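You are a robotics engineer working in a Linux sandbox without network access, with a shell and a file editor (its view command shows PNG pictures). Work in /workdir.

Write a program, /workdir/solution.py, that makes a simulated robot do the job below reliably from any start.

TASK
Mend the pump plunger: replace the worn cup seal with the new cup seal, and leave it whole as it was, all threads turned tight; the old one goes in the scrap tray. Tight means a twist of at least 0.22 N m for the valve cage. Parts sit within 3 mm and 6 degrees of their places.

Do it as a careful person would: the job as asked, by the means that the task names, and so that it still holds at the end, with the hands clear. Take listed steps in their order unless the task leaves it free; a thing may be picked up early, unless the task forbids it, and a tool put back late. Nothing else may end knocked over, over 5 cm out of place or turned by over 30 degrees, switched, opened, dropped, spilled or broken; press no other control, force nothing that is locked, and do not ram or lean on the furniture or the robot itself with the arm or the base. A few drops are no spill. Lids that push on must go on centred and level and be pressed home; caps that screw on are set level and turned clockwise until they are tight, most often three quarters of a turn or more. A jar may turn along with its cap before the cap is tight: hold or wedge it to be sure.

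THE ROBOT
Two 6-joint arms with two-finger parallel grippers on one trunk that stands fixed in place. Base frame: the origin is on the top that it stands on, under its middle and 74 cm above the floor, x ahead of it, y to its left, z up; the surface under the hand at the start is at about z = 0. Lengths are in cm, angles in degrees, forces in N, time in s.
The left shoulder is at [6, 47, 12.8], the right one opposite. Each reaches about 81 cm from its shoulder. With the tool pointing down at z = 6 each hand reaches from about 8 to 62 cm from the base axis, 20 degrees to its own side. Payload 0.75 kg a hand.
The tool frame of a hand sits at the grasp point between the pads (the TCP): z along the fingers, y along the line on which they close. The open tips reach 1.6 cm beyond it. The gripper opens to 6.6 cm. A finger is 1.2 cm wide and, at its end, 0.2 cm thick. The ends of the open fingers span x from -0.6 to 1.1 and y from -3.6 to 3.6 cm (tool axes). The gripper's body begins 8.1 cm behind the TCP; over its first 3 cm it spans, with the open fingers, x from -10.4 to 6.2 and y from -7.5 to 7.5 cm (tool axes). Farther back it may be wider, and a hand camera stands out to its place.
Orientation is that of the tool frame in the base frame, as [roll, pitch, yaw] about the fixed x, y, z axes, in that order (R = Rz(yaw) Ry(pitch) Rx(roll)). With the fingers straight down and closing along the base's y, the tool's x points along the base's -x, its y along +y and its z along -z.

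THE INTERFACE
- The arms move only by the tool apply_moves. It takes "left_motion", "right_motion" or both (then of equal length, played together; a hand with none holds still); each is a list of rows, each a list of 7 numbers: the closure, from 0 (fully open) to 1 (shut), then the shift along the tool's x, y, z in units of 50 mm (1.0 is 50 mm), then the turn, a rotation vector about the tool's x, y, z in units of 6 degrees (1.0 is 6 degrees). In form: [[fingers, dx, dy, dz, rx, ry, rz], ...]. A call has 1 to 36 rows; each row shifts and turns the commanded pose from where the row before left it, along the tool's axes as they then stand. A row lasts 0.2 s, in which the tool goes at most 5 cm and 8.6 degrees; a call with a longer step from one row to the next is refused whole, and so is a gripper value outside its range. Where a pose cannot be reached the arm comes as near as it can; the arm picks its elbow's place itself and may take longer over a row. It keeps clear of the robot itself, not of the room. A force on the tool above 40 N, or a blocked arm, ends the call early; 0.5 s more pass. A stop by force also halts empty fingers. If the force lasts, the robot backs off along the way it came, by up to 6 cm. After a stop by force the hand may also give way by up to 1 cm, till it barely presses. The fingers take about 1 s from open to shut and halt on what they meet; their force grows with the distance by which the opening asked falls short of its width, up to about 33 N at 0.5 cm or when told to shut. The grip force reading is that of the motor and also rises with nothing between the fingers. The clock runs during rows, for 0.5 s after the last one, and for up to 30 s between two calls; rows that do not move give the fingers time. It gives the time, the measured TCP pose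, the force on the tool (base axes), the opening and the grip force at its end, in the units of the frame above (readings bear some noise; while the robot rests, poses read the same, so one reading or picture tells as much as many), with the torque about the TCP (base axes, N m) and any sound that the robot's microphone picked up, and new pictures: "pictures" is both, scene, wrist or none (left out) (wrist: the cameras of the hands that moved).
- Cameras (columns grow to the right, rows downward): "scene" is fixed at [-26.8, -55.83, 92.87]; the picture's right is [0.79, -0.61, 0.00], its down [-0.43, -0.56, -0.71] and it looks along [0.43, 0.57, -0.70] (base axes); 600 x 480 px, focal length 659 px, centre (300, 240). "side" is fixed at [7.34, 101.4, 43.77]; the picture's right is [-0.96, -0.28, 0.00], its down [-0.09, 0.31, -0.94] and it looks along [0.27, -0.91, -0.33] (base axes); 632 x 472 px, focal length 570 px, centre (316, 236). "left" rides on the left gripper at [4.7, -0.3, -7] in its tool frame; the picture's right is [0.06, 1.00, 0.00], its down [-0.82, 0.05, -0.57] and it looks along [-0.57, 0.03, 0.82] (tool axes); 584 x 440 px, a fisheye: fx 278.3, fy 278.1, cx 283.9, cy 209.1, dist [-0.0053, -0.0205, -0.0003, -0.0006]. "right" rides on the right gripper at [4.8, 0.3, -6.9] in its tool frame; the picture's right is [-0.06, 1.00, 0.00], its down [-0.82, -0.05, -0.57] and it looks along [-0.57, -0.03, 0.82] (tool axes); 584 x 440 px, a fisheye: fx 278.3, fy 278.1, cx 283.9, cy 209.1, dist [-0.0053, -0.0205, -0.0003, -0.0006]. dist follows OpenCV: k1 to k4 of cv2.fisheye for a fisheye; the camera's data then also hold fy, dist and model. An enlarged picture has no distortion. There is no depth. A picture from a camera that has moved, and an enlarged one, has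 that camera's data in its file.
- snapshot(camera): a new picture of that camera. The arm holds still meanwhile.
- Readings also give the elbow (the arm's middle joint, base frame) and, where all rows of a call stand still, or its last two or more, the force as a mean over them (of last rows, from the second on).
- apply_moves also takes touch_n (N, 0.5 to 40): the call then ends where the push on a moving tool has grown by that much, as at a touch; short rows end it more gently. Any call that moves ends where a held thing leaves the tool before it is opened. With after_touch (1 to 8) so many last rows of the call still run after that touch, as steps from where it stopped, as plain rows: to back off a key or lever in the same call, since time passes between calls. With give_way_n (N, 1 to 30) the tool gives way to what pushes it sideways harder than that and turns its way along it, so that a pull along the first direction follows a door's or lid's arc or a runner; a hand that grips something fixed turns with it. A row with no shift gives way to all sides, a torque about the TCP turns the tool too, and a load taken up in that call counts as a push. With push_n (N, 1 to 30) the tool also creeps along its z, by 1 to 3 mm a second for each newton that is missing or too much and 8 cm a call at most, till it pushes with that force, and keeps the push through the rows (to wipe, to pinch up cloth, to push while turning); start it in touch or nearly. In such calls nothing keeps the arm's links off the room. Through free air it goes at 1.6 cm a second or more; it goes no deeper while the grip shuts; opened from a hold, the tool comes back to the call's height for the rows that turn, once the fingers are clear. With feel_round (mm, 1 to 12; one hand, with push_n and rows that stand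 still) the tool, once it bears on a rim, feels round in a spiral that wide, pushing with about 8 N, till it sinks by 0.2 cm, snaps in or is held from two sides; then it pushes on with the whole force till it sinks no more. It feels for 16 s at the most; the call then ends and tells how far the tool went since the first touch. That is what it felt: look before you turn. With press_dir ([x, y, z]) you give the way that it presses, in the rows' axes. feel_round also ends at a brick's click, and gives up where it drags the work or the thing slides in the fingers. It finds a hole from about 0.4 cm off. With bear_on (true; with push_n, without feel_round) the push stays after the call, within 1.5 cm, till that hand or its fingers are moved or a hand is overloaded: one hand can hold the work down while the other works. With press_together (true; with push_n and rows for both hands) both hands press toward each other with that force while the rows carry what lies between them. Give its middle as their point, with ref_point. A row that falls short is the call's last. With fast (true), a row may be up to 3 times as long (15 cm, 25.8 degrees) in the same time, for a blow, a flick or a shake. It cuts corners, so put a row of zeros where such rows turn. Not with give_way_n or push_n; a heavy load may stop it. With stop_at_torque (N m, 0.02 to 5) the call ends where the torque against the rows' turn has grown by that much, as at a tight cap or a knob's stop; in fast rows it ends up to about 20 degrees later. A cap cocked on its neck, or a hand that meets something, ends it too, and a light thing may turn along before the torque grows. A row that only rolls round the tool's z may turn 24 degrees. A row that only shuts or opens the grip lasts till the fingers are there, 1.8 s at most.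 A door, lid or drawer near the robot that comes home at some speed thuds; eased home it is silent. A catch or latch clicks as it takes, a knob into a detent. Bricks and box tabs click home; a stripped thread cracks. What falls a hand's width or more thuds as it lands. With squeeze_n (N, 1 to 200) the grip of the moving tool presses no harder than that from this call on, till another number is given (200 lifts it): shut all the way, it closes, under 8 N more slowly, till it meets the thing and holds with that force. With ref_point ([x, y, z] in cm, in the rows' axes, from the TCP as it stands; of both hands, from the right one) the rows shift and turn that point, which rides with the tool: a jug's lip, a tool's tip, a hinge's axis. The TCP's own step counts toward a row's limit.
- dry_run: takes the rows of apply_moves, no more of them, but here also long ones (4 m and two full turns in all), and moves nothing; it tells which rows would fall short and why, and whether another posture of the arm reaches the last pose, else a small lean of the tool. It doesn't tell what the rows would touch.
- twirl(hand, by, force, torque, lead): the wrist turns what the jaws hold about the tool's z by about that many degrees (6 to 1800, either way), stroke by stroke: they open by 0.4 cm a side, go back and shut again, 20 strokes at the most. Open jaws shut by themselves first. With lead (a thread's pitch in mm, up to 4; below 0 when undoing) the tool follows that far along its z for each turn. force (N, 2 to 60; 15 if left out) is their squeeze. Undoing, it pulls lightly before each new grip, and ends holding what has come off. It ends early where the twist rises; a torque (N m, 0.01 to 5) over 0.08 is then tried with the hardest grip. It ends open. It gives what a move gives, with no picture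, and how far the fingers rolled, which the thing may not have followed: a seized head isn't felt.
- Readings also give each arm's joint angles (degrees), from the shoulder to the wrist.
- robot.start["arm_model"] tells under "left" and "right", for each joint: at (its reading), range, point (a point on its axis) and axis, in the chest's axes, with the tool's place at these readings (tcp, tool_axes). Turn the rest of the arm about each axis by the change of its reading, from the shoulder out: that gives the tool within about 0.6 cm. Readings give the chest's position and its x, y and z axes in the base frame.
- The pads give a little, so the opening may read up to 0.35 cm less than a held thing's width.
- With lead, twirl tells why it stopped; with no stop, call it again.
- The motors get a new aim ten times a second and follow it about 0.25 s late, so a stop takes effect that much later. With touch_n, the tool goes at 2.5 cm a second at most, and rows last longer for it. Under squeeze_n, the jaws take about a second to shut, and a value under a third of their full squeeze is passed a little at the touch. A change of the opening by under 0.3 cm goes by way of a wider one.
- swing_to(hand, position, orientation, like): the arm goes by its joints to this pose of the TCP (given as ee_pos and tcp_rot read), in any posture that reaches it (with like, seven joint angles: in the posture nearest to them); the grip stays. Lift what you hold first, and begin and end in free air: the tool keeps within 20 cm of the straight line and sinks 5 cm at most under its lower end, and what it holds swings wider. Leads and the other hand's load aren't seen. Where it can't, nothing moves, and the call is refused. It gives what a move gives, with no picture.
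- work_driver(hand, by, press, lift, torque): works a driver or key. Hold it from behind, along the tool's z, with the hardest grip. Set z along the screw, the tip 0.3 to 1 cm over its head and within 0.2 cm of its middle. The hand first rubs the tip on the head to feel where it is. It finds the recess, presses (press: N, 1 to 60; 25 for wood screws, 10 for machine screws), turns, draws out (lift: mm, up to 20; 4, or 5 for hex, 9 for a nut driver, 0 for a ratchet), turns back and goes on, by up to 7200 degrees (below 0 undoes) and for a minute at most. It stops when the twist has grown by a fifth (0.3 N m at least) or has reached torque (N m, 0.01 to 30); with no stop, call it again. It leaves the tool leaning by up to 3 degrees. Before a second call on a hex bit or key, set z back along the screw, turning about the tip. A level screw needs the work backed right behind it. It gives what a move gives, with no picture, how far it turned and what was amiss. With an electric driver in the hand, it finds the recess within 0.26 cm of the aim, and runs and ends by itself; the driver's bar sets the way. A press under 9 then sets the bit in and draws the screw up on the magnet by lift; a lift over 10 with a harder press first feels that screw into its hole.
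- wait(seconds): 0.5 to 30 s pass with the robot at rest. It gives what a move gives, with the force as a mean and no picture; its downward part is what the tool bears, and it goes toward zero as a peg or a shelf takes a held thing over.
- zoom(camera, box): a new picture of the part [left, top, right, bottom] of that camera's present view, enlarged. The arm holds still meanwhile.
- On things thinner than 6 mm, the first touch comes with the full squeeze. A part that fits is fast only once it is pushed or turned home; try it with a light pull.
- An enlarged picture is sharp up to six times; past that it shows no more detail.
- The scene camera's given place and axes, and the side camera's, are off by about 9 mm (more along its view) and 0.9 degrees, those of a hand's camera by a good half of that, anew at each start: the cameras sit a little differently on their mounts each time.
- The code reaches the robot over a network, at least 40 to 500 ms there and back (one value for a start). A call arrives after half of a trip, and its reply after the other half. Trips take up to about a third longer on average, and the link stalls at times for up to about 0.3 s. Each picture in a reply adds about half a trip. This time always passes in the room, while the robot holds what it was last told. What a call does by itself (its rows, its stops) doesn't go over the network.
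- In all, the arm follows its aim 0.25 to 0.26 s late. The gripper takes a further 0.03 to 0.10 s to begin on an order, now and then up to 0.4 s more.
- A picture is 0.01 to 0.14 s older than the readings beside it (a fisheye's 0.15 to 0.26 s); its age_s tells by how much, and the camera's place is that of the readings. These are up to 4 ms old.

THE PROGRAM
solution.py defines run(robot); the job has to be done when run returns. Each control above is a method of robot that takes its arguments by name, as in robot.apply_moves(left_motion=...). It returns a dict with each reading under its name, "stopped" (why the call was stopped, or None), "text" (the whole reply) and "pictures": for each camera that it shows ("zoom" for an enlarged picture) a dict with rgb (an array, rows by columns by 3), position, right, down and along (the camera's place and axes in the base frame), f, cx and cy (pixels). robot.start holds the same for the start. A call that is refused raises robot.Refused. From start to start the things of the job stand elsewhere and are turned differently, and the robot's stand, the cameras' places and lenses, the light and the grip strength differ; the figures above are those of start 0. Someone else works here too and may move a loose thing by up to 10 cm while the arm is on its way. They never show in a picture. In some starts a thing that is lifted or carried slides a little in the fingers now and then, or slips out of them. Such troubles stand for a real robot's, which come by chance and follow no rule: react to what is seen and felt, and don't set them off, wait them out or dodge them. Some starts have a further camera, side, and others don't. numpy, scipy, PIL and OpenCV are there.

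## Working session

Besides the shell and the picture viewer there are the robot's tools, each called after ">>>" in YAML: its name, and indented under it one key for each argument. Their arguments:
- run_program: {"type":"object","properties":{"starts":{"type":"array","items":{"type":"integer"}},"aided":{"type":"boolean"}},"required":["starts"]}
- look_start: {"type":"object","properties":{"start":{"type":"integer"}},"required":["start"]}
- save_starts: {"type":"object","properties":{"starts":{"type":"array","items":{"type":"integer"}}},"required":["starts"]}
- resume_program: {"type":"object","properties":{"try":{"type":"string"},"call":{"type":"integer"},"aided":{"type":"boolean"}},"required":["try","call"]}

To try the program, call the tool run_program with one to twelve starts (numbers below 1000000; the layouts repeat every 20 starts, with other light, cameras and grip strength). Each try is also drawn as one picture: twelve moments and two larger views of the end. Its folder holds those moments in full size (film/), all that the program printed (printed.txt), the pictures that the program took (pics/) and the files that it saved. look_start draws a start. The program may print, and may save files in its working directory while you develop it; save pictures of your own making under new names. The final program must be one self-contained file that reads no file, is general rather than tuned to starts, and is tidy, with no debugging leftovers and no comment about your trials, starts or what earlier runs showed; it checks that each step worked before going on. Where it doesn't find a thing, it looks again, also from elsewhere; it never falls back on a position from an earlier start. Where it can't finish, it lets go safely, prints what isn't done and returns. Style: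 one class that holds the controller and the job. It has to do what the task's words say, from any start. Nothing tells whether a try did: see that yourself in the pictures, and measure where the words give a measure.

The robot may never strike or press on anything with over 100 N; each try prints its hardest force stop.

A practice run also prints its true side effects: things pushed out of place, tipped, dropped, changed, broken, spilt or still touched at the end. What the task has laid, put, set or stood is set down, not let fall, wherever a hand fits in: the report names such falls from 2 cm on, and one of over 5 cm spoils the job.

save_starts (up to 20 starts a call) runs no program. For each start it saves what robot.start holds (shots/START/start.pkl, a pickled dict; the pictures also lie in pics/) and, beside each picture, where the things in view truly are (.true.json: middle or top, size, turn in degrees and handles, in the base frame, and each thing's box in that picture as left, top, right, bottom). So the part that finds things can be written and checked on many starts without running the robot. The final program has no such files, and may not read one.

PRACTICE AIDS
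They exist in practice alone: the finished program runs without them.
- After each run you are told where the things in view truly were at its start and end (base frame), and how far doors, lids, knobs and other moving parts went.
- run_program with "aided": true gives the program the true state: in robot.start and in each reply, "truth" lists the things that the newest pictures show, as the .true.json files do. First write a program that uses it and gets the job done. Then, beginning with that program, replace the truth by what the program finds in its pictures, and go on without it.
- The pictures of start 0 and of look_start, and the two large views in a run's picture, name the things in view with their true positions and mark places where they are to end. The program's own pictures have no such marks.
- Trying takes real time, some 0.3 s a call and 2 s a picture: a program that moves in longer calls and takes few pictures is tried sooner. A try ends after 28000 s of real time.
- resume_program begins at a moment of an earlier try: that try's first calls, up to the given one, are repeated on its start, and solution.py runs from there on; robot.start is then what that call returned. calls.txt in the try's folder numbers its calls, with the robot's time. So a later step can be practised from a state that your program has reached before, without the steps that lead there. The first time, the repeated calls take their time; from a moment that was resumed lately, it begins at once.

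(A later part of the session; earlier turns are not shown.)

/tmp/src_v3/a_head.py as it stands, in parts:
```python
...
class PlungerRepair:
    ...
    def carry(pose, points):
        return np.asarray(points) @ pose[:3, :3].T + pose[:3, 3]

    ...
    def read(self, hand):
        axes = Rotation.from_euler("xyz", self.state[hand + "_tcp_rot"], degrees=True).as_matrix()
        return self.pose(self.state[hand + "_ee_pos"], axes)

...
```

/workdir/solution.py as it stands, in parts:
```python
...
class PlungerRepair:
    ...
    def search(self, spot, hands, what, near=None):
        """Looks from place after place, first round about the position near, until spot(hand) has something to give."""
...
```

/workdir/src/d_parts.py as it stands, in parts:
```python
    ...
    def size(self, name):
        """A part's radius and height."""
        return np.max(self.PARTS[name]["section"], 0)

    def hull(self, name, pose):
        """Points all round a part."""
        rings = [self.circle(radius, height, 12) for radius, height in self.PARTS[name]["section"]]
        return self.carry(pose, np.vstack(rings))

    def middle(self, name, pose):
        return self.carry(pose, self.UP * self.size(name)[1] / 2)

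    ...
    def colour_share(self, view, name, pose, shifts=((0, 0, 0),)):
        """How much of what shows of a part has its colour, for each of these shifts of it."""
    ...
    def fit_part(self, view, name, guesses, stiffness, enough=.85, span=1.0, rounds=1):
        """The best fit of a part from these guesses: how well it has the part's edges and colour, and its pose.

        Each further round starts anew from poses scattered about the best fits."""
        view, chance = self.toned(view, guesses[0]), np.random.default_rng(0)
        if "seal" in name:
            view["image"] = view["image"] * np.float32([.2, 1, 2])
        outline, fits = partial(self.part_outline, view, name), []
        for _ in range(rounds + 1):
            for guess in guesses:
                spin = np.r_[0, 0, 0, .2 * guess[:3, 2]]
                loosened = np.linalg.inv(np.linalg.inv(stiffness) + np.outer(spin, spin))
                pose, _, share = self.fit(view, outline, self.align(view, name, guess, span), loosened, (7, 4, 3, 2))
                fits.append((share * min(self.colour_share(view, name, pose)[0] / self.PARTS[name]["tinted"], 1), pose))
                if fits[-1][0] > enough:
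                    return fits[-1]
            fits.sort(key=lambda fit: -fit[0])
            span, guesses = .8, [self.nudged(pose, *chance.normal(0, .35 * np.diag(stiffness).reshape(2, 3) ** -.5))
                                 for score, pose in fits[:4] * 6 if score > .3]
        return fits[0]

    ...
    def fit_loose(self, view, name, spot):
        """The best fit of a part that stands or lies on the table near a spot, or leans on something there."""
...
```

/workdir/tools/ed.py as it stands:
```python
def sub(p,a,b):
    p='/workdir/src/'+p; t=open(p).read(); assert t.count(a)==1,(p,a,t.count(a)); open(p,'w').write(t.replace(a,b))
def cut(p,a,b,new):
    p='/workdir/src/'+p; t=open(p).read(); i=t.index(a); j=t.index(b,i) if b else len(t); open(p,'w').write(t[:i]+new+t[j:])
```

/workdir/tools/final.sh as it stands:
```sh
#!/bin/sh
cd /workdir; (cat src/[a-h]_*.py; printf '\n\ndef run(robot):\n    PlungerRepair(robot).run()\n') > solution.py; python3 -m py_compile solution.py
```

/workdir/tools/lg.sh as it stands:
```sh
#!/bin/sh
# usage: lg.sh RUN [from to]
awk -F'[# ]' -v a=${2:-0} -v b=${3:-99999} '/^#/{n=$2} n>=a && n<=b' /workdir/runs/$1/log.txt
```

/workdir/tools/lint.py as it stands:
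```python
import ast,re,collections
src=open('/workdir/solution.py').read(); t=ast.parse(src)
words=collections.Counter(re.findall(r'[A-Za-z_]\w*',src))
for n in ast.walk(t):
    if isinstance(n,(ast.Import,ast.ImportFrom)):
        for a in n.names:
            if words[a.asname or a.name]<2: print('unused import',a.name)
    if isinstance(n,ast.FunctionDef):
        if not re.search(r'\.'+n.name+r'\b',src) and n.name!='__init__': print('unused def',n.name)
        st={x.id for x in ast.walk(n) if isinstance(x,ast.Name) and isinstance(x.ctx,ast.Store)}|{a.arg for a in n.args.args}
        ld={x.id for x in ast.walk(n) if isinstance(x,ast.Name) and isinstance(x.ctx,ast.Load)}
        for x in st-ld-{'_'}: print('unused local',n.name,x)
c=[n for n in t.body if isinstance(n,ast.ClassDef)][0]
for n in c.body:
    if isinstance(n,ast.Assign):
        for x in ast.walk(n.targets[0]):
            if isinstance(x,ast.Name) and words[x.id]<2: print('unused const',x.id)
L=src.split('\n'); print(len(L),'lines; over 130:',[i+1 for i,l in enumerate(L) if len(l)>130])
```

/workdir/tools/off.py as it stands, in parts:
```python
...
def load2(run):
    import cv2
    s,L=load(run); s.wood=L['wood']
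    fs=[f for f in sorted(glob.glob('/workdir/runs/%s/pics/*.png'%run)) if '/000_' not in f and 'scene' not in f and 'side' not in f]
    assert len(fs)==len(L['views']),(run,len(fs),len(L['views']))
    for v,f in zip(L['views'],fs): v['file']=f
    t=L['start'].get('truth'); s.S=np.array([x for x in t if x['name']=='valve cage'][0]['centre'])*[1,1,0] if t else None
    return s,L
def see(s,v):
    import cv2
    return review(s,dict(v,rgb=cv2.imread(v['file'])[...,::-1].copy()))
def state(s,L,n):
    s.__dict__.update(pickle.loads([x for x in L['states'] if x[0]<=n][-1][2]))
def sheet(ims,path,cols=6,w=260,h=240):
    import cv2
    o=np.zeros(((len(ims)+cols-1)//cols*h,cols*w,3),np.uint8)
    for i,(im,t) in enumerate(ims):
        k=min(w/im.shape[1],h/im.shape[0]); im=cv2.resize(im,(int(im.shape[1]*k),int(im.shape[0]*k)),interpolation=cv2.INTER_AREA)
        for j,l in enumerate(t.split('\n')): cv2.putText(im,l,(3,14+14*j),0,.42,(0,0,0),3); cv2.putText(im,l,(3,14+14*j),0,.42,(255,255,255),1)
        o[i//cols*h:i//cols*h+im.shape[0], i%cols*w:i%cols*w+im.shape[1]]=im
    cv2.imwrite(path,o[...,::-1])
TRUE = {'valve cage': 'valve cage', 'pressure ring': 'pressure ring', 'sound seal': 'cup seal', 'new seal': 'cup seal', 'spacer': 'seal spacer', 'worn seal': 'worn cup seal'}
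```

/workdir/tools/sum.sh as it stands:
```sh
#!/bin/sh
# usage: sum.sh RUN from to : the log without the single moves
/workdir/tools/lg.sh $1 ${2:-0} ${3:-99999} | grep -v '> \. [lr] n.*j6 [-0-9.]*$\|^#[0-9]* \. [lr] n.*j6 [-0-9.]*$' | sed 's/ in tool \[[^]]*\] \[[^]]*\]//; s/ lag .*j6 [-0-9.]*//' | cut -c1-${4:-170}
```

>>> run_program:
  starts: [1,2,6,9,13,17]
  aided: true

```text
start 1: the program ran to its end; ended at 769 s after 516 calls; force stops 0; side effects: none; picture: runs/022_start1/film.png
truly, at the start (base frame, cm): cup seal middle [8.7, 18.8, 0.7], turned -58.0 degrees; seal spacer middle [20.5, 5.0, 5.5], turned -90.0 degrees; cup seal middle [20.5, 5.0, 7.5], turned -90.0 degrees; pressure ring middle [20.5, 5.0, 8.2], turned -90.0 degrees; valve cage middle [20.5, 5.0, 12.7], turned -90.0 degrees; worn cup seal middle [20.5, 5.0, 4.5], turned -90.0 degrees; scrap top [26.7, -21.1, 0.4], turned -116.0 degrees; pump plunger leaflet middle [47.4, 28.4, 13.3], turned -73.0 degrees; scrap tray middle [26.7, -21.1, 1.4], turned -116.0 degrees; pump cylinder middle [58.0, -31.0, 3.4], turned -82.0 degrees
truly, at the end (base frame, cm): cup seal middle [20.5, 5.0, 4.5], turned -42.0 degrees; seal spacer middle [20.5, 5.0, 5.5], turned -86.0 degrees; cup seal middle [20.5, 5.0, 7.5], turned -101.0 degrees; pressure ring middle [20.5, 5.0, 8.2], turned -68.0 degrees; valve cage middle [20.5, 5.0, 12.7], turned -118.0 degrees; worn cup seal middle [26.7, -21.0, 1.1], turned -130.0 degrees; scrap top [26.7, -21.1, 0.4], turned -116.0 degrees; scrap tray middle [26.7, -21.1, 1.4], turned -116.0 degrees; pump plunger leaflet middle [47.4, 28.4, 13.3], turned -73.0 degrees
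The pressure ring does not show where it lay.
The valve cage does not show where it lay.
The valve cage stands against a twist of 0.49 N m, as read at the wrist.
The plunger is whole and tight with its new seal; the worn one lies in the scrap tray.

start 2: the program ran to its end; ended at 755 s after 449 calls; force stops 0; side effects: none; picture: runs/022_start2/film.png
truly, at the start (base frame, cm): cup seal middle [9.8, 11.2, 0.7], turned -51.0 degrees; seal spacer middle [25.5, 5.0, 5.5], turned -90.0 degrees; cup seal middle [25.5, 5.0, 7.5], turned -90.0 degrees; pressure ring middle [25.5, 5.0, 8.2], turned -90.0 degrees; valve cage middle [25.5, 5.0, 12.7], turned -90.0 degrees; worn cup seal middle [25.5, 5.0, 4.5], turned -90.0 degrees; scrap top [16.4, -19.7, 0.4], turned -85.0 degrees; scrap tray middle [16.4, -19.7, 1.4], turned -85.0 degrees; pump plunger leaflet middle [55.4, 32.1, 13.3], turned -84.0 degrees
truly, at the end (base frame, cm): cup seal middle [25.5, 5.0, 4.5], turned -38.0 degrees; seal spacer middle [25.5, 5.0, 5.5], turned -51.0 degrees; cup seal middle [25.5, 5.0, 7.5], turned -97.0 degrees; pressure ring middle [25.5, 4.9, 8.2], turned -128.0 degrees; valve cage middle [25.5, 5.0, 12.7], turned 126.0 degrees; worn cup seal middle [16.5, -19.8, 1.1], turned -141.0 degrees; scrap top [16.4, -19.7, 0.4], turned -85.0 degrees; scrap tray middle [16.4, -19.7, 1.4], turned -85.0 degrees; pump plunger leaflet middle [55.4, 32.1, 13.3], turned -84.0 degrees
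The valve cage does not show where it lay.
The valve cage stands against a twist of 0.48 N m, as read at the wrist.
The plunger is whole and tight with its new seal; the worn one lies in the scrap tray.

start 6: the program ran to its end; ended at 651 s after 446 calls; force stops 0; side effects: none; picture: runs/022_start6/film.png
truly, at the start (base frame, cm): cup seal middle [16.3, 20.0, 0.7], turned 112.0 degrees; seal spacer middle [15.5, -5.0, 5.5], turned -90.0 degrees; cup seal middle [15.5, -5.0, 7.5], turned -90.0 degrees; pressure ring middle [15.5, -5.0, 8.2], turned -90.0 degrees; valve cage middle [15.5, -5.0, 12.7], turned -90.0 degrees; worn cup seal middle [15.5, -5.0, 4.5], turned -90.0 degrees; scrap top [6.1, -25.0, 0.4], turned -75.0 degrees; pump cylinder middle [53.0, -41.0, 3.4], turned -82.0 degrees; pump plunger leaflet middle [47.8, 20.1, 13.3], turned -102.0 degrees; scrap tray middle [6.1, -25.0, 1.4], turned -75.0 degrees
truly, at the end (base frame, cm): cup seal middle [15.5, -5.0, 4.5], turned 110.0 degrees; seal spacer middle [15.5, -5.0, 5.5], turned -88.0 degrees; cup seal middle [15.5, -5.1, 7.5], turned -88.0 degrees; pressure ring middle [15.4, -5.0, 8.2], turned -89.0 degrees; valve cage middle [15.5, -5.0, 12.7], turned 90.0 degrees; worn cup seal middle [6.3, -25.2, 1.1], turned -123.0 degrees; scrap top [6.3, -25.1, 0.4], turned -74.0 degrees; scrap tray middle [6.3, -25.1, 1.4], turned -74.0 degrees; pump plunger leaflet middle [47.8, 20.1, 13.3], turned -102.0 degrees; pump cylinder middle [53.0, -41.0, 3.4], turned -82.0 degrees
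The valve cage does not show where it lay.
The valve cage does not show where it lay.
The valve cage stands against a twist of 0.54 N m, as read at the wrist.
The plunger is whole and tight with its new seal; the worn one lies in the scrap tray.

start 9: the program ran to its end; ended at 794 s after 505 calls; force stops 0; side effects: none; picture: runs/022_start9/film.png
truly, at the start (base frame, cm): cup seal middle [13.2, 10.3, 0.7], turned 6.0 degrees; seal spacer middle [20.5, 0.0, 5.5], turned -90.0 degrees; cup seal middle [20.5, 0.0, 7.5], turned -90.0 degrees; pressure ring middle [20.5, 0.0, 8.2], turned -90.0 degrees; valve cage middle [20.5, 0.0, 12.7], turned -90.0 degrees; worn cup seal middle [20.5, 0.0, 4.5], turned -90.0 degrees; scrap top [11.5, -20.2, 0.4], turned -97.0 degrees; pump plunger leaflet middle [40.8, 33.5, 13.3], turned -93.0 degrees; scrap tray middle [11.5, -20.2, 1.4], turned -97.0 degrees; pump cylinder middle [58.0, -36.0, 3.4], turned -82.0 degrees
truly, at the end (base frame, cm): cup seal middle [20.5, 0.1, 4.5], turned 13.0 degrees; seal spacer middle [20.6, 0.0, 5.5], turned -100.0 degrees; cup seal middle [20.5, 0.1, 7.5], turned -91.0 degrees; pressure ring middle [20.5, 0.0, 8.2], turned -88.0 degrees; valve cage middle [20.5, 0.0, 12.7], turned 122.0 degrees; worn cup seal middle [11.6, -20.2, 1.1], turned -116.0 degrees; scrap top [11.5, -20.2, 0.4], turned -97.0 degrees; pump plunger leaflet middle [40.8, 33.5, 13.3], turned -93.0 degrees; scrap tray middle [11.5, -20.2, 1.4], turned -97.0 degrees
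The spacer slipped out of the fingers.
The valve cage does not show where it lay.
The valve cage stands against a twist of 0.43 N m, as read at the wrist.
The plunger is whole and tight with its new seal; the worn one lies in the scrap tray.

start 13: the program ran to its end; ended at 874 s after 450 calls; force stops 0; side effects: none; picture: runs/022_start13/film.png
truly, at the start (base frame, cm): cup seal middle [10.0, 17.3, 0.7], turned 78.0 degrees; seal spacer middle [30.5, -5.0, 5.5], turned -90.0 degrees; cup seal middle [30.5, -5.0, 7.5], turned -90.0 degrees; pressure ring middle [30.5, -5.0, 8.2], turned -90.0 degrees; valve cage middle [30.5, -5.0, 12.7], turned -90.0 degrees; worn cup seal middle [30.5, -5.0, 4.5], turned -90.0 degrees; scrap top [42.8, -13.4, 0.4], turned -120.0 degrees; scrap tray middle [42.8, -13.4, 1.4], turned -120.0 degrees; pump plunger leaflet middle [59.9, 29.8, 13.3], turned -92.0 degrees
truly, at the end (base frame, cm): cup seal middle [30.5, -5.1, 4.5], turned 82.0 degrees; seal spacer middle [30.5, -5.0, 5.5], turned -92.0 degrees; cup seal middle [30.5, -4.9, 7.5], turned -19.0 degrees; pressure ring middle [30.5, -4.9, 8.2], turned -94.0 degrees; valve cage middle [30.5, -5.0, 12.7], turned 132.0 degrees; worn cup seal middle [43.0, -13.4, 1.1], turned -153.0 degrees; scrap top [42.9, -13.3, 0.4], turned -120.0 degrees; scrap tray middle [42.9, -13.3, 1.4], turned -120.0 degrees
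The valve cage does not show where it lay.
The valve cage stands against a twist of 0.48 N m, as read at the wrist.
The plunger is whole and tight with its new seal; the worn one lies in the scrap tray.

start 17: the program ran to its end; ended at 771 s after 478 calls; force stops 0; side effects: none; picture: runs/022_start17/film.png
truly, at the start (base frame, cm): cup seal middle [40.5, -3.6, 0.7], turned 92.0 degrees; seal spacer middle [30.5, 5.0, 5.5], turned -90.0 degrees; cup seal middle [30.5, 5.0, 7.5], turned -90.0 degrees; pressure ring middle [30.5, 5.0, 8.2], turned -90.0 degrees; valve cage middle [30.5, 5.0, 12.7], turned -90.0 degrees; worn cup seal middle [30.5, 5.0, 4.5], turned -90.0 degrees; scrap top [30.5, -20.3, 0.4], turned -110.0 degrees; scrap tray middle [30.5, -20.3, 1.4], turned -110.0 degrees
truly, at the end (base frame, cm): cup seal middle [30.4, 5.0, 4.5], turned 123.0 degrees; seal spacer middle [30.4, 5.0, 5.5], turned -91.0 degrees; cup seal middle [30.4, 5.0, 7.5], turned -92.0 degrees; pressure ring middle [30.5, 5.1, 8.2], turned -92.0 degrees; valve cage middle [30.5, 5.0, 12.7], turned 132.0 degrees; worn cup seal middle [30.4, -20.4, 1.1], turned -178.0 degrees; scrap top [30.5, -20.3, 0.4], turned -110.0 degrees; scrap tray middle [30.5, -20.3, 1.4], turned -110.0 degrees
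The valve cage does not show where it lay.
The valve cage stands against a twist of 0.50 N m, as read at the wrist.
The plunger is whole and tight with its new seal; the worn one lies in the scrap tray.
```

```bash
cd /workdir && grep -H SHIFTED runs/022*/log.txt | cut -c6-; grep -H "BAD" runs/022*/log.txt | cut -c6-220; for r in runs/022*; do echo $r find $(grep -c "FIND" $r/log.txt) failedgrip $(grep -c "= grip_at\|= pick_loose" $r/log.txt) wiggle $(grep -c WIGGLE $r/log.txt) thud $(grep -c thud $r/log.txt); done; for r in 1 6; do echo == $r; tools/sum.sh 022_start$r | grep -B3 -A7 "FIND" | grep -v "TRAY\|spot_tray\|SEARCH"; done
```

```text
022_start1/log.txt:#157 SHIFTED valve cage from [25.12 20.92 -0.05] to [16.5 30.38 -0.07] beside pressure ring [16.04 25.72 0. ]
022_start13/log.txt:#188 SHIFTED valve cage from [28.09 -20.94 -0.2 ] to [22.17 -25.85 -0.13] beside sound seal [17.07 -24.07 -0. ]
022_start17/log.txt:#193 SHIFTED valve cage from [33.17 20.97 0.17] to [17.58 26.16 0.04] beside sound seal [20.22 21.91 0. ]
022_start2/log.txt:#193 SHIFTED valve cage from [31.03 19.89 0.04] to [15.68 22.01 -0.06] beside pressure ring [19.15 19.74 0. ]
022_start6/log.txt:#188 SHIFTED valve cage from [18.99 -21.01 -0.03] to [29.68 -9.62 -0.06] beside pressure ring [28.95 -13.94 0. ]
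022_start9/log.txt:#210 SHIFTED valve cage from [17.06 19.93 0.01] to [17.21 16.5 0.01] beside spacer [20.94 11.79 0. ]
022_start1/log.txt:#170 >>>>> FIT valve cage [16.5 30.32 5.06] tilt 180 in tool [7.05 -1.41 17.05] [0. -0.] score 0.89 share 0.89/141 | err [-0.01 -0.03 -2.06] true tilt 0 BAD
022_start1/log.txt:#388 >> FIT valve cage [16.45 30.31 5.04] tilt 180 in tool [2.33 0.16 2.27] [50. 0.] score 0.52 share 0.52/7 | err [-0.05 -0.05 -2.08] true tilt 0 BAD
022_start1/log.txt:#397 > FIT valve cage [16.45 30.16 5.7 ] tilt 179 in tool [0.27 -0.02 0.7 ] [49. 1.] score 0.49 share 0.53/42 | err [-0.05 -0.08 -2.52] true tilt 0 BAD
022_start1/log.txt:#401 >> FIT valve cage [20.29 19.56 3.13] tilt 88 in tool [0.27 0.01 0.74] [49. 1.] score 0.53 share 0.53/42 | err [-2.36 1.09 0.28] true tilt 93 BAD
022_start1/log.txt:#406 >>> FIT valve cage [20.34 19.74 1.83] tilt 87 in tool [0.45 0.22 0.79] [50. 0.] score 0.53 share 0.53/7 | err [-2.53 1.11 0.14] true tilt 91 BAD
022_start17/log.txt:#203 >>>>> FIT valve cage [17.43 25.97 5.12] tilt 148 in tool [1.28 15.79 16.85] [-3. 30.] score 0.60 share 0.60/465 | err [-1.2 1.31 -1.64] true tilt 0 BAD
runs/022_start1 find 3 failedgrip 1 wiggle 0 thud 0
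runs/022_start13 find 1 failedgrip 0 wiggle 1 thud 0
runs/022_start17 find 1 failedgrip 0 wiggle 0 thud 0
runs/022_start2 find 1 failedgrip 0 wiggle 0 thud 0
runs/022_start6 find 2 failedgrip 0 wiggle 0 thud 0
runs/022_start9 find 2 failedgrip 0 wiggle 0 thud 0
== 1
#158 > REVIEW
#159 >> SHOWS pressure ring False 0.00
#161 >> SHOWS pressure ring False 0.00
#161 >> FIND pressure ring
#162 >>>> SPOT_PART left pressure ring
#164 >>>>> FIT pressure ring [11.03 25.65 0.16] tilt 1 score 0.99 share 0.99/1 | err [-0.01 0.07 0.18] true tilt 0
#164 >> SHOWS sound seal True 1.33
#164 >> SHOWS new seal True 1.31
#164 >> SHOWS valve cage False 0.00
#166 >> SHOWS valve cage False 0.00
#166 >> FIND valve cage
#167 >>>> SPOT_PART left valve cage
#169 >>>>> FIT valve cage NONE score 0.37 share 0.37/141 | true [16.49 30.34 3.57] tilt 0
#170 >>>>> FIT valve cage [16.5 30.32 5.06] tilt 180 score 0.89 share 0.89/141 | err [-0.01 -0.03 -2.06] true tilt 0 BAD
#170 > PICK_OFF_STEM spacer
--
#408 >> GRASP ('left', array([14.25, 22.21, 3.02]), 'lean', array([-42., 0.]), 'twist 50 room 2.0')
#411 >> FIT valve cage NONE score 0.39 share 0.39/7 | true [19.59 19.96 1.87] tilt 91
#411 > = pick_loose False
#411 > FIND valve cage
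#412 >>> SPOT_PART left valve cage
#414 >>>> FIT valve cage [16.29 21.4 2.05] tilt 91 score 0.77 share 0.77/141 | err [-0.02 0.08 0.11] true tilt 91
#415 >>>> FIT valve cage NONE score 0.07 share 0.38/69 | true [19.59 19.96 1.87] tilt 91
#416 >>>> FIT valve cage NONE score 0.38 share 0.39/135 | true [19.59 19.96 1.87] tilt 91
== 6
#189 > REVIEW
#190 >> SHOWS valve cage False 0.00
#192 >> SHOWS valve cage False 0.00
#192 >> FIND valve cage
#193 >>>> SPOT_PART right valve cage
#195 >>>>> FIT valve cage [29.81 -9.53 -0.22] tilt 1 score 0.80 share 0.80/141 | err [0.14 0.09 -0.28] true tilt 0
#195 >>>>> FIT valve cage [29.76 -9.59 -0.18] tilt 1 score 0.83 share 0.83/465 | err [0.1 0.04 -0.25] true tilt 0
#196 >>>>> FIT valve cage NONE score 0.24 share 1.00/69 | true [29.69 -9.58 3.61] tilt 0
--
#310 >> SHOWS pressure ring True 1.58
#310 >> SHOWS valve cage False 0.00
#312 >> SHOWS valve cage False 0.00
#312 >> FIND valve cage
#313 >>>> SPOT_PART right valve cage
#315 >>>>> FIT valve cage [23.12 -6.5 -0.02] tilt 0 score 0.89 share 0.89/141 | err [-0.05 0.04 -0.08] true tilt 0
#315 > PICK_LOOSE sound seal
#315 >> GRASP ('right', array([32.29, -22.78, 1.98]), 'lean', array([0., 0.]), 'twist -2 room 2.0')
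```

```bash
cd /workdir && cat tools/off.py tools/pics.py; ls tools; nproc
```

```text
import pickle, sys, numpy as np, importlib.util, glob
np.set_printoptions(precision=2, suppress=True, linewidth=220)
def cls():
    src=''.join(open(f).read() for f in sorted(glob.glob('/workdir/src/[a-h]_*.py'))); ns={}
    open('/tmp/_cls.py','w').write(src)
    exec(compile(src,'/tmp/_cls.py','exec'),ns); return ns['PlungerRepair']
class R:
    def __init__(s,start): s.start=start
    class Refused(Exception): pass
def load(run):
    L=pickle.load(open(glob.glob('/workdir/runs/%s/log.pkl'%run)[0],'rb')); s=cls()(R(L['start'])); s.error=L['error']; s.plate=L['plate']; return s,L
KEYS=('rgb','position','right','down','along','f','fy','cx','cy','dist','model')
PAL=np.array([(200,170,120),(255,200,0),(128,128,128),(0,0,255),(120,50,10),(255,0,0),(0,160,0),(0,0,0)],np.uint8)
def review(s,v):
    h=v.get('camera',v.get('hand')); s.state=dict(s.state); s.state[h+'_opening']=v['opening']
    return s.view(h,{k:v[k] for k in KEYS if k in v})
def draw(s,v,outline,pose,im=None,col=(0,255,0)):
    import cv2
    im=v['rgb'].copy() if im is None else im
    for p in s.project(v,s.carry(pose,outline(pose)[:,:3])): cv2.circle(im,(int(p[0]*8),int(p[1]*8)),16,col,-1,cv2.LINE_AA,3)
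    return im
def load2(run):
    import cv2
    s,L=load(run); s.wood=L['wood']
    fs=[f for f in sorted(glob.glob('/workdir/runs/%s/pics/*.png'%run)) if '/000_' not in f and 'scene' not in f and 'side' not in f]
    assert len(fs)==len(L['views']),(run,len(fs),len(L['views']))
    for v,f in zip(L['views'],fs): v['file']=f
    t=L['start'].get('truth'); s.S=np.array([x for x in t if x['name']=='valve cage'][0]['centre'])*[1,1,0] if t else None
    return s,L
def see(s,v):
    import cv2
    return review(s,dict(v,rgb=cv2.imread(v['file'])[...,::-1].copy()))
def state(s,L,n):
    s.__dict__.update(pickle.loads([x for x in L['states'] if x[0]<=n][-1][2]))
def sheet(ims,path,cols=6,w=260,h=240):
    import cv2
    o=np.zeros(((len(ims)+cols-1)//cols*h,cols*w,3),np.uint8)
    for i,(im,t) in enumerate(ims):
        k=min(w/im.shape[1],h/im.shape[0]); im=cv2.resize(im,(int(im.shape[1]*k),int(im.shape[0]*k)),interpolation=cv2.INTER_AREA)
        for j,l in enumerate(t.split('\n')): cv2.putText(im,l,(3,14+14*j),0,.42,(0,0,0),3); cv2.putText(im,l,(3,14+14*j),0,.42,(255,255,255),1)
        o[i//cols*h:i//cols*h+im.shape[0], i%cols*w:i%cols*w+im.shape[1]]=im
    cv2.imwrite(path,o[...,::-1])
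TRUE = {'valve cage': 'valve cage', 'pressure ring': 'pressure ring', 'sound seal': 'cup seal', 'new seal': 'cup seal', 'spacer': 'seal spacer', 'worn seal': 'worn cup seal'}
import sys; sys.path.insert(0,'/workdir/tools')
from off import *
import cv2
ims=[]
for a in sys.argv[1:]:
    run,ks=a.split(':'); s,L=load2(run)
    for k in ks.split(','):
        v=min(L['views'],key=lambda v:abs(v['n']-int(k.rstrip('m')))); w=see(s,v)
        ims.append((PAL[w['material']] if k[-1]=='m' else w['rgb'],'%s %d'%(run,v['n'])))
sheet(ims,'/tmp/a.png',4,400,310)
base0.py
build.sh
ed.py
final.sh
kin.py
lags.py
lg.sh
lint.py
mont.py
off.py
pics.py
raw.py
sum.sh
trk0.py
vw.py
2
```

```bash
cd /workdir && cat > /tmp/loose_eval.py <<'E'
import sys; sys.path.insert(0,'/workdir/tools')
from off import *
import os
out=[]
for d in sorted(glob.glob('/workdir/runs/01[57]_*')+glob.glob('/workdir/runs/02[0-9]_*')):
    run=os.path.basename(d)
    try: s,L=load2(run)
    except Exception as e: continue
    if s.S is None: continue
    log=open(d+'/log.txt').read().split('\n')
    for v in L['views']:
        if 'spot_part' not in v['by'] or 'look_at' not in v['by']: continue
        l=[x for x in log if x.startswith('#%d '%v['n']) and ' FIT ' in x]
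        if not l: continue
        name=[n for n in TRUE if 'FIT '+n in l[0]][0]
        if name not in sys.argv[2:]: continue
        state(s,L,v['n']); w=see(s,v)
        h,wd=w['rgb'].shape[:2]
        ray=w['pose'][:3,:3]@[(wd/2-w['cx'])/w['f'],(h/2-w['cy'])/w['f'],1]; eye=w['pose'][:3,3]
        z=min(s.size(name)[1],3)*.6; spot=eye+ray*(z-eye[2])/ray[2]
        ts=[t for t in v['truth'] or [] if t['name']==TRUE[name]]
        if not ts: continue
        t=min(ts,key=lambda t:np.linalg.norm(s.carry(s.plate,t['centre']-s.S)-spot)); c=s.carry(s.plate,t['centre']-s.S)
        if np.linalg.norm((c-spot)[:2])>6: continue
        sc,p=s.fit_loose(w,name,spot)
        out.append('%s #%d %s score %.2f tilt %3.0f true %3d err %.1f low %.1f'%(run,v['n'],name,sc,np.degrees(np.arccos(np.clip(p[2,2],-1,1))),t['tilt'],np.linalg.norm(s.middle(name,p)-c),s.hull(name,p)[:,2].min()))
open(sys.argv[1],'w').write('\n'.join(out)+'\n')
E
time python3 /tmp/loose_eval.py /tmp/le_old.txt 'valve cage' spacer; cat /tmp/le_old.txt
```

```text
Still running in the background as job /tmp/bash_jobs.1000/19c867dd3b3f (pid 8571).
```

```bash
cd /workdir && wc -l /tmp/le_old.txt; awk '{e=$(NF-2); l=$NF; s=$(NF-8); if (s>=.55 && (e>.7 || l<-.4)) print}' /tmp/le_old.txt; echo; awk '{e=$(NF-2); l=$NF; s=$(NF-8); if (s>=.6 && e<=.7) print l}' /tmp/le_old.txt | sort -n | uniq -c | tr '\n' ';'; python3 tools/pics.py 022_start1:170,388 022_start17:203 021_start5:192
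```

```text
55 /tmp/le_old.txt
022_start1 #170 valve cage score 0.90 tilt 180 true   0 err 2.1 low -2.1

      2 -0.3;      4 -0.2;      6 -0.1;      9 -0.0;      5 0.0;     15 0.1;      4 0.2;      1 0.3;
```

View /tmp/a.png

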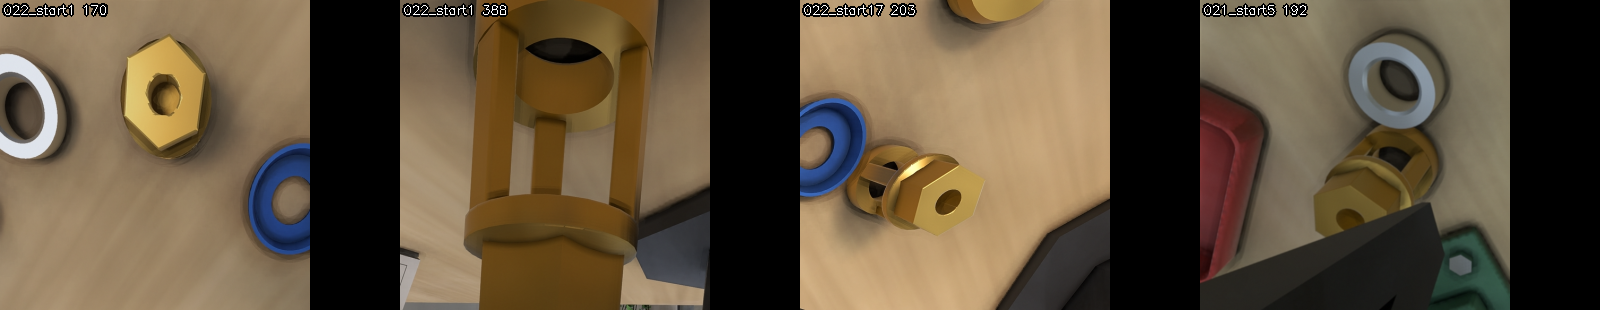

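```bash
cd /workdir/tools && python3 - <<'E'
from ed import *
sub('d_parts.py','''                fits.append((share * min(self.colour_share(view, name, pose)[0] / self.PARTS[name]["tinted"], 1), pose))
''','''                tint = min(self.colour_share(view, name, pose)[0] / self.PARTS[name]["tinted"], 1)
                above_table = self.hull(name, pose)[:, 2].min() > -.8
                fits.append((share * tint * above_table, pose))
''')
E
cd /workdir; sed -i "s#glob.glob('/workdir/runs/01\[57\]_\*')+##" /tmp/loose_eval.py; timeout 550 python3 /tmp/loose_eval.py /tmp/le_new.txt 'valve cage'; cat /tmp/le_new.txt; echo; grep "^02.*cage" /tmp/le_old.txt
```

```text
021_start0 #169 valve cage score 0.90 tilt   0 true   0 err 0.1 low 0.1
021_start5 #192 valve cage score 0.83 tilt   1 true   0 err 0.3 low -0.2
021_start5 #198 valve cage score 0.98 tilt   0 true   0 err 0.1 low 0.1
022_start1 #170 valve cage score 0.88 tilt   0 true   0 err 0.1 low -0.0
022_start1 #414 valve cage score 0.78 tilt  91 true  91 err 0.1 low 0.1
022_start13 #195 valve cage score 0.83 tilt   1 true   0 err 0.2 low -0.1
022_start17 #203 valve cage score 0.78 tilt   1 true   0 err 0.2 low -0.0
022_start2 #205 valve cage score 0.88 tilt   0 true   0 err 0.3 low 0.1
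022_start6 #195 valve cage score 0.79 tilt   1 true   0 err 0.4 low -0.3
022_start6 #315 valve cage score 0.90 tilt   0 true   0 err 0.1 low -0.0
022_start9 #221 valve cage score 0.93 tilt   0 true   0 err 0.1 low 0.0

021_start0 #169 valve cage score 0.90 tilt   0 true   0 err 0.1 low 0.1
021_start5 #192 valve cage score 0.83 tilt   1 true   0 err 0.3 low -0.2
021_start5 #198 valve cage score 0.98 tilt   0 true   0 err 0.1 low 0.1
022_start1 #170 valve cage score 0.90 tilt 180 true   0 err 2.1 low -2.1
022_start1 #414 valve cage score 0.78 tilt  91 true  91 err 0.1 low 0.1
022_start13 #195 valve cage score 0.83 tilt   1 true   0 err 0.2 low -0.1
022_start17 #203 valve cage score 0.78 tilt   1 true   0 err 0.2 low -0.0
022_start2 #205 valve cage score 0.88 tilt   0 true   0 err 0.3 low 0.1
022_start6 #195 valve cage score 0.79 tilt   1 true   0 err 0.4 low -0.3
022_start6 #315 valve cage score 0.90 tilt   0 true   0 err 0.1 low -0.0
022_start9 #221 valve cage score 0.93 tilt   0 true   0 err 0.1 low 0.0
```

```bash
cd /workdir && python3 - <<'E'
import re,glob
z=[]
for f in glob.glob('runs/01[2-7]*/log.txt')+glob.glob('runs/02*/log.txt'):
    for l in open(f):
        m=re.search(r'FIT .*? \[([^\]]*)\] tilt (\d+) ',l)
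        if m and int(m[2])<10 and 'BAD' not in l: z.append(float(m[1].split()[2]))
z.sort(); print(len(z), z[:12])
E
tools/final.sh && python3 tools/lint.py; wc -l solution.py; cp solution.py /tmp/solution_023.py; rm -rf /tmp/src_v4; cp -r src /tmp/src_v4
```

```text
2031 [-0.25, -0.22, -0.2, -0.19, -0.19, -0.18, -0.18, -0.18, -0.16, -0.15, -0.14, -0.14]
unused def axes
unused def outline
1385 lines; over 130: []
1384 solution.py
```

>>> run_program:
  starts: [60,61,62,63,64,65,66,67,68,69]

```text
start 60: the program ran to its end; ended at 721 s after 484 calls; force stops 0; side effects: none; picture: runs/023_start60/film.png
truly, at the start (base frame, cm): cup seal middle [21.4, 27.6, 0.7], turned 76.0 degrees; seal spacer middle [30.5, 5.0, 5.5], turned -90.0 degrees; cup seal middle [30.5, 5.0, 7.5], turned -90.0 degrees; pressure ring middle [30.5, 5.0, 8.2], turned -90.0 degrees; valve cage middle [30.5, 5.0, 12.7], turned -90.0 degrees; worn cup seal middle [30.5, 5.0, 4.5], turned -90.0 degrees; scrap top [19.2, -11.8, 0.4], turned -83.0 degrees; pump plunger leaflet middle [63.6, 34.7, 13.3], turned -91.0 degrees
truly, at the end (base frame, cm): cup seal middle [30.5, 5.1, 4.5], turned 62.0 degrees; seal spacer middle [30.5, 5.1, 5.5], turned -88.0 degrees; cup seal middle [30.5, 5.0, 7.5], turned -89.0 degrees; pressure ring middle [30.5, 5.0, 8.2], turned -88.0 degrees; valve cage middle [30.5, 5.0, 12.7], turned 135.0 degrees; worn cup seal middle [19.2, -11.4, 1.1], turned 63.0 degrees; scrap top [19.1, -11.1, 0.4], turned -83.0 degrees; scrap tray middle [19.1, -11.1, 1.4], turned -83.0 degrees
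The valve cage stands against a twist of 0.47 N m, as read at the wrist.
The plunger is whole and tight with its new seal; the worn one lies in the scrap tray.

start 61: the program ran to its end; ended at 764 s after 426 calls; force stops 0; side effects: none; picture: runs/023_start61/film.png
truly, at the start (base frame, cm): cup seal middle [8.7, 18.8, 0.7], turned -58.0 degrees; seal spacer middle [20.5, 5.0, 5.5], turned -90.0 degrees; cup seal middle [20.5, 5.0, 7.5], turned -90.0 degrees; pressure ring middle [20.5, 5.0, 8.2], turned -90.0 degrees; valve cage middle [20.5, 5.0, 12.7], turned -90.0 degrees; worn cup seal middle [20.5, 5.0, 4.5], turned -90.0 degrees; scrap top [26.7, -21.1, 0.4], turned -116.0 degrees; pump plunger leaflet middle [47.4, 28.4, 13.3], turned -73.0 degrees; scrap tray middle [26.7, -21.1, 1.4], turned -116.0 degrees
truly, at the end (base frame, cm): cup seal middle [20.5, 5.0, 4.5], turned -44.0 degrees; seal spacer middle [20.6, 5.0, 5.5], turned -87.0 degrees; cup seal middle [20.5, 5.1, 7.5], turned -87.0 degrees; pressure ring middle [20.6, 5.0, 8.2], turned -88.0 degrees; valve cage middle [20.5, 5.0, 12.7], turned 123.0 degrees; worn cup seal middle [26.6, -21.0, 1.1], turned -175.0 degrees; scrap top [26.7, -21.1, 0.4], turned -116.0 degrees; scrap tray middle [26.7, -21.1, 1.4], turned -116.0 degrees; pump plunger leaflet middle [47.4, 28.4, 13.3], turned -73.0 degrees
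The valve cage stands against a twist of 0.51 N m, as read at the wrist.
The plunger is whole and tight with its new seal; the worn one lies in the scrap tray.

start 62: the program ran to its end; ended at 789 s after 446 calls; force stops 0; side effects: none; picture: runs/023_start62/film.png
truly, at the start (base frame, cm): cup seal middle [9.8, 11.2, 0.7], turned -51.0 degrees; seal spacer middle [25.5, 5.0, 5.5], turned -90.0 degrees; cup seal middle [25.5, 5.0, 7.5], turned -90.0 degrees; pressure ring middle [25.5, 5.0, 8.2], turned -90.0 degrees; valve cage middle [25.5, 5.0, 12.7], turned -90.0 degrees; worn cup seal middle [25.5, 5.0, 4.5], turned -90.0 degrees; scrap top [16.4, -19.7, 0.4], turned -85.0 degrees; scrap tray middle [16.4, -19.7, 1.4], turned -85.0 degrees; pump plunger leaflet middle [55.4, 32.1, 13.3], turned -84.0 degrees
truly, at the end (base frame, cm): cup seal middle [25.5, 5.0, 4.5], turned -34.0 degrees; seal spacer middle [25.5, 5.0, 5.5], turned -102.0 degrees; cup seal middle [25.5, 5.0, 7.5], turned -98.0 degrees; pressure ring middle [25.5, 5.0, 8.2], turned -97.0 degrees; valve cage middle [25.5, 5.0, 12.7], turned 113.0 degrees; worn cup seal middle [16.4, -19.7, 1.1], turned -156.0 degrees; scrap top [16.4, -19.7, 0.4], turned -85.0 degrees; scrap tray middle [16.4, -19.7, 1.4], turned -85.0 degrees; pump plunger leaflet middle [55.4, 32.1, 13.3], turned -84.0 degrees
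The valve cage stands against a twist of 0.46 N m, as read at the wrist.
The plunger is whole and tight with its new seal; the worn one lies in the scrap tray.

start 63: the program ran to its end; ended at 681 s after 427 calls; force stops 0; side effects: none; picture: runs/023_start63/film.png
truly, at the start (base frame, cm): cup seal middle [21.5, 25.5, 0.7], turned 168.0 degrees; seal spacer middle [30.5, 5.0, 5.5], turned -90.0 degrees; cup seal middle [30.5, 5.0, 7.5], turned -90.0 degrees; pressure ring middle [30.5, 5.0, 8.2], turned -90.0 degrees; valve cage middle [30.5, 5.0, 12.7], turned -90.0 degrees; worn cup seal middle [30.5, 5.0, 4.5], turned -90.0 degrees; scrap top [25.8, -19.2, 0.4], turned -84.0 degrees; pump plunger leaflet middle [58.9, 25.6, 13.3], turned -110.0 degrees; scrap tray middle [25.8, -19.2, 1.4], turned -84.0 degrees
truly, at the end (base frame, cm): cup seal middle [30.4, 5.0, 4.5], turned 157.0 degrees; seal spacer middle [30.5, 5.0, 5.5], turned -89.0 degrees; cup seal middle [30.5, 4.9, 7.5], turned -91.0 degrees; pressure ring middle [30.5, 5.0, 8.2], turned -91.0 degrees; valve cage middle [30.5, 5.0, 12.7], turned 119.0 degrees; worn cup seal middle [26.1, -19.4, 1.1], turned -140.0 degrees; scrap top [26.0, -19.4, 0.4], turned -84.0 degrees; scrap tray middle [26.0, -19.4, 1.4], turned -84.0 degrees; pump plunger leaflet middle [58.9, 25.6, 13.3], turned -110.0 degrees
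The valve cage stands against a twist of 0.46 N m, as read at the wrist.
The plunger is whole and tight with its new seal; the worn one lies in the scrap tray.

start 64: the program ran to its end; ended at 616 s after 407 calls; force stops 0; side effects: none; picture: runs/023_start64/film.png
truly, at the start (base frame, cm): cup seal middle [18.7, 9.4, 0.7], turned -36.0 degrees; seal spacer middle [30.5, 10.0, 5.5], turned -90.0 degrees; cup seal middle [30.5, 10.0, 7.5], turned -90.0 degrees; pressure ring middle [30.5, 10.0, 8.2], turned -90.0 degrees; valve cage middle [30.5, 10.0, 12.7], turned -90.0 degrees; worn cup seal middle [30.5, 10.0, 4.5], turned -90.0 degrees; scrap top [32.6, -16.1, 0.4], turned -92.0 degrees; scrap tray middle [32.6, -16.1, 1.4], turned -92.0 degrees
truly, at the end (base frame, cm): cup seal middle [30.5, 10.1, 4.5], turned -26.0 degrees; seal spacer middle [30.5, 10.0, 5.5], turned -85.0 degrees; cup seal middle [30.5, 10.0, 7.5], turned -86.0 degrees; pressure ring middle [30.5, 10.1, 8.2], turned -87.0 degrees; valve cage middle [30.5, 10.0, 12.7], turned 138.0 degrees; worn cup seal middle [32.5, -16.2, 1.1], turned -160.0 degrees; scrap top [32.6, -16.1, 0.4], turned -92.0 degrees; scrap tray middle [32.6, -16.1, 1.4], turned -92.0 degrees
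The valve cage stands against a twist of 0.48 N m, as read at the wrist.
The plunger is whole and tight with its new seal; the worn one lies in the scrap tray.

start 65: the program ran to its end; ended at 772 s after 439 calls; force stops 0; side effects: none; picture: runs/023_start65/film.png
truly, at the start (base frame, cm): cup seal middle [41.6, -3.8, 0.7], turned 123.0 degrees; seal spacer middle [30.5, -5.0, 5.5], turned -90.0 degrees; cup seal middle [30.5, -5.0, 7.5], turned -90.0 degrees; pressure ring middle [30.5, -5.0, 8.2], turned -90.0 degrees; valve cage middle [30.5, -5.0, 12.7], turned -90.0 degrees; worn cup seal middle [30.5, -5.0, 4.5], turned -90.0 degrees; scrap top [40.6, -22.3, 0.4], turned -51.0 degrees; scrap tray middle [40.6, -22.3, 1.4], turned -51.0 degrees; pump plunger leaflet middle [56.2, 29.1, 13.3], turned -109.0 degrees
truly, at the end (base frame, cm): cup seal middle [30.5, -5.0, 4.5], turned 136.0 degrees; seal spacer middle [30.5, -5.1, 5.5], turned -92.0 degrees; cup seal middle [30.5, -5.0, 7.5], turned -97.0 degrees; pressure ring middle [30.5, -4.9, 8.2], turned -92.0 degrees; valve cage middle [30.5, -5.0, 12.7], turned 35.0 degrees; worn cup seal middle [40.3, -21.7, 1.1], turned -118.0 degrees; scrap top [40.4, -21.6, 0.4], turned -51.0 degrees; scrap tray middle [40.4, -21.6, 1.4], turned -51.0 degrees; pump plunger leaflet middle [56.2, 29.1, 13.3], turned -109.0 degrees
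The valve cage stands against a twist of 0.56 N m, as read at the wrist.
The plunger is whole and tight with its new seal; the worn one lies in the scrap tray.

start 66: the program ran to its end; ended at 650 s after 427 calls; force stops 0; side effects: none; picture: runs/023_start66/film.png
truly, at the start (base frame, cm): cup seal middle [16.3, 20.0, 0.7], turned 112.0 degrees; seal spacer middle [15.5, -5.0, 5.5], turned -90.0 degrees; cup seal middle [15.5, -5.0, 7.5], turned -90.0 degrees; pressure ring middle [15.5, -5.0, 8.2], turned -90.0 degrees; valve cage middle [15.5, -5.0, 12.7], turned -90.0 degrees; worn cup seal middle [15.5, -5.0, 4.5], turned -90.0 degrees; scrap top [6.1, -25.0, 0.4], turned -75.0 degrees; scrap tray middle [6.1, -25.0, 1.4], turned -75.0 degrees; pump plunger leaflet middle [47.8, 20.1, 13.3], turned -102.0 degrees; pump cylinder middle [53.0, -41.0, 3.4], turned -82.0 degrees
truly, at the end (base frame, cm): cup seal middle [15.5, -5.0, 4.5], turned 111.0 degrees; seal spacer middle [15.5, -5.0, 5.5], turned -89.0 degrees; cup seal middle [15.6, -5.0, 7.5], turned -89.0 degrees; pressure ring middle [15.6, -5.0, 8.2], turned -90.0 degrees; valve cage middle [15.5, -5.0, 12.7], turned 150.0 degrees; worn cup seal middle [6.7, -25.0, 1.1], turned -153.0 degrees; scrap top [6.4, -25.3, 0.4], turned -75.0 degrees; scrap tray middle [6.4, -25.3, 1.4], turned -75.0 degrees; pump plunger leaflet middle [47.8, 20.1, 13.3], turned -102.0 degrees; pump cylinder middle [53.0, -41.0, 3.4], turned -82.0 degrees
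The valve cage stands against a twist of 0.52 N m, as read at the wrist.
The plunger is whole and tight with its new seal; the worn one lies in the scrap tray.

start 67: the program ran to its end; ended at 641 s after 432 calls; force stops 0; side effects: none; picture: runs/023_start67/film.png
truly, at the start (base frame, cm): cup seal middle [16.2, 26.1, 0.7], turned 25.0 degrees; seal spacer middle [30.5, 10.0, 5.5], turned -90.0 degrees; cup seal middle [30.5, 10.0, 7.5], turned -90.0 degrees; pressure ring middle [30.5, 10.0, 8.2], turned -90.0 degrees; valve cage middle [30.5, 10.0, 12.7], turned -90.0 degrees; worn cup seal middle [30.5, 10.0, 4.5], turned -90.0 degrees; scrap top [42.1, -9.1, 0.4], turned -92.0 degrees; pump plunger leaflet middle [62.2, 37.2, 13.3], turned -87.0 degrees
truly, at the end (base frame, cm): cup seal middle [30.5, 10.0, 4.5], turned 29.0 degrees; seal spacer middle [30.6, 10.0, 5.5], turned -85.0 degrees; cup seal middle [30.6, 10.0, 7.5], turned -86.0 degrees; pressure ring middle [30.6, 10.0, 8.2], turned -88.0 degrees; valve cage middle [30.5, 10.0, 12.7], turned 122.0 degrees; worn cup seal middle [42.2, -8.9, 1.1], turned -148.0 degrees; scrap top [42.2, -8.8, 0.4], turned -92.0 degrees
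The pressure ring does not show where it lay.
The valve cage stands against a twist of 0.43 N m, as read at the wrist.
The plunger is whole and tight with its new seal; the worn one lies in the scrap tray.

start 68: the program ran to its end; ended at 799 s after 457 calls; force stops 0; side effects: none; picture: runs/023_start68/film.png
truly, at the start (base frame, cm): cup seal middle [20.6, 25.4, 0.7], turned 53.0 degrees; seal spacer middle [25.5, -5.0, 5.5], turned -90.0 degrees; cup seal middle [25.5, -5.0, 7.5], turned -90.0 degrees; pressure ring middle [25.5, -5.0, 8.2], turned -90.0 degrees; valve cage middle [25.5, -5.0, 12.7], turned -90.0 degrees; worn cup seal middle [25.5, -5.0, 4.5], turned -90.0 degrees; scrap top [31.6, -22.8, 0.4], turned -121.0 degrees; scrap tray middle [31.6, -22.8, 1.4], turned -121.0 degrees; pump plunger leaflet middle [47.0, 31.3, 13.3], turned -104.0 degrees
truly, at the end (base frame, cm): cup seal middle [25.5, -5.0, 4.5], turned 28.0 degrees; seal spacer middle [25.6, -5.0, 5.5], turned -85.0 degrees; cup seal middle [25.5, -5.0, 7.5], turned -75.0 degrees; pressure ring middle [25.5, -5.0, 8.2], turned -87.0 degrees; valve cage middle [25.5, -5.0, 12.7], turned 139.0 degrees; worn cup seal middle [31.6, -22.9, 1.1], turned -157.0 degrees; scrap top [31.6, -22.8, 0.4], turned -121.0 degrees; pump plunger leaflet middle [47.0, 31.3, 13.3], turned -104.0 degrees; scrap tray middle [31.6, -22.8, 1.4], turned -121.0 degrees
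The valve cage stands against a twist of 0.46 N m, as read at the wrist.
The plunger is whole and tight with its new seal; the worn one lies in the scrap tray.

start 69: the program ran to its end; ended at 704 s after 421 calls; force stops 0; side effects: none; picture: runs/023_start69/film.png
truly, at the start (base frame, cm): cup seal middle [13.2, 10.3, 0.7], turned 6.0 degrees; seal spacer middle [20.5, 0.0, 5.5], turned -90.0 degrees; cup seal middle [20.5, 0.0, 7.5], turned -90.0 degrees; pressure ring middle [20.5, 0.0, 8.2], turned -90.0 degrees; valve cage middle [20.5, 0.0, 12.7], turned -90.0 degrees; worn cup seal middle [20.5, 0.0, 4.5], turned -90.0 degrees; scrap top [11.5, -20.2, 0.4], turned -97.0 degrees; scrap tray middle [11.5, -20.2, 1.4], turned -97.0 degrees; pump plunger leaflet middle [40.8, 33.5, 13.3], turned -93.0 degrees
truly, at the end (base frame, cm): cup seal middle [20.5, 0.0, 4.5], turned 15.0 degrees; seal spacer middle [20.6, 0.0, 5.5], turned -90.0 degrees; cup seal middle [20.5, 0.0, 7.5], turned -91.0 degrees; pressure ring middle [20.5, -0.1, 8.2], turned -91.0 degrees; valve cage middle [20.5, 0.0, 12.7], turned 121.0 degrees; worn cup seal middle [11.6, -20.2, 1.1], turned -161.0 degrees; scrap top [11.5, -20.2, 0.4], turned -97.0 degrees; pump plunger leaflet middle [40.8, 33.5, 13.3], turned -93.0 degrees; scrap tray middle [11.5, -20.2, 1.4], turned -97.0 degrees
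The valve cage stands against a twist of 0.49 N m, as read at the wrist.
The plunger is whole and tight with its new seal; the worn one lies in the scrap tray.
```

```bash
cd /workdir && python3 - <<'E'
import sys; sys.path.insert(0,'/workdir/tools')
from off import *
import cv2
fs=[f for f in sorted(glob.glob('runs/023_start60/pics/*.png'))][30:]
print(len(fs))
sheet([(cv2.imread(f)[...,::-1].copy(),f.split('/')[-1][:-4]) for f in fs],'/tmp/a.png',12,150,130)
E
```

```text
92
```

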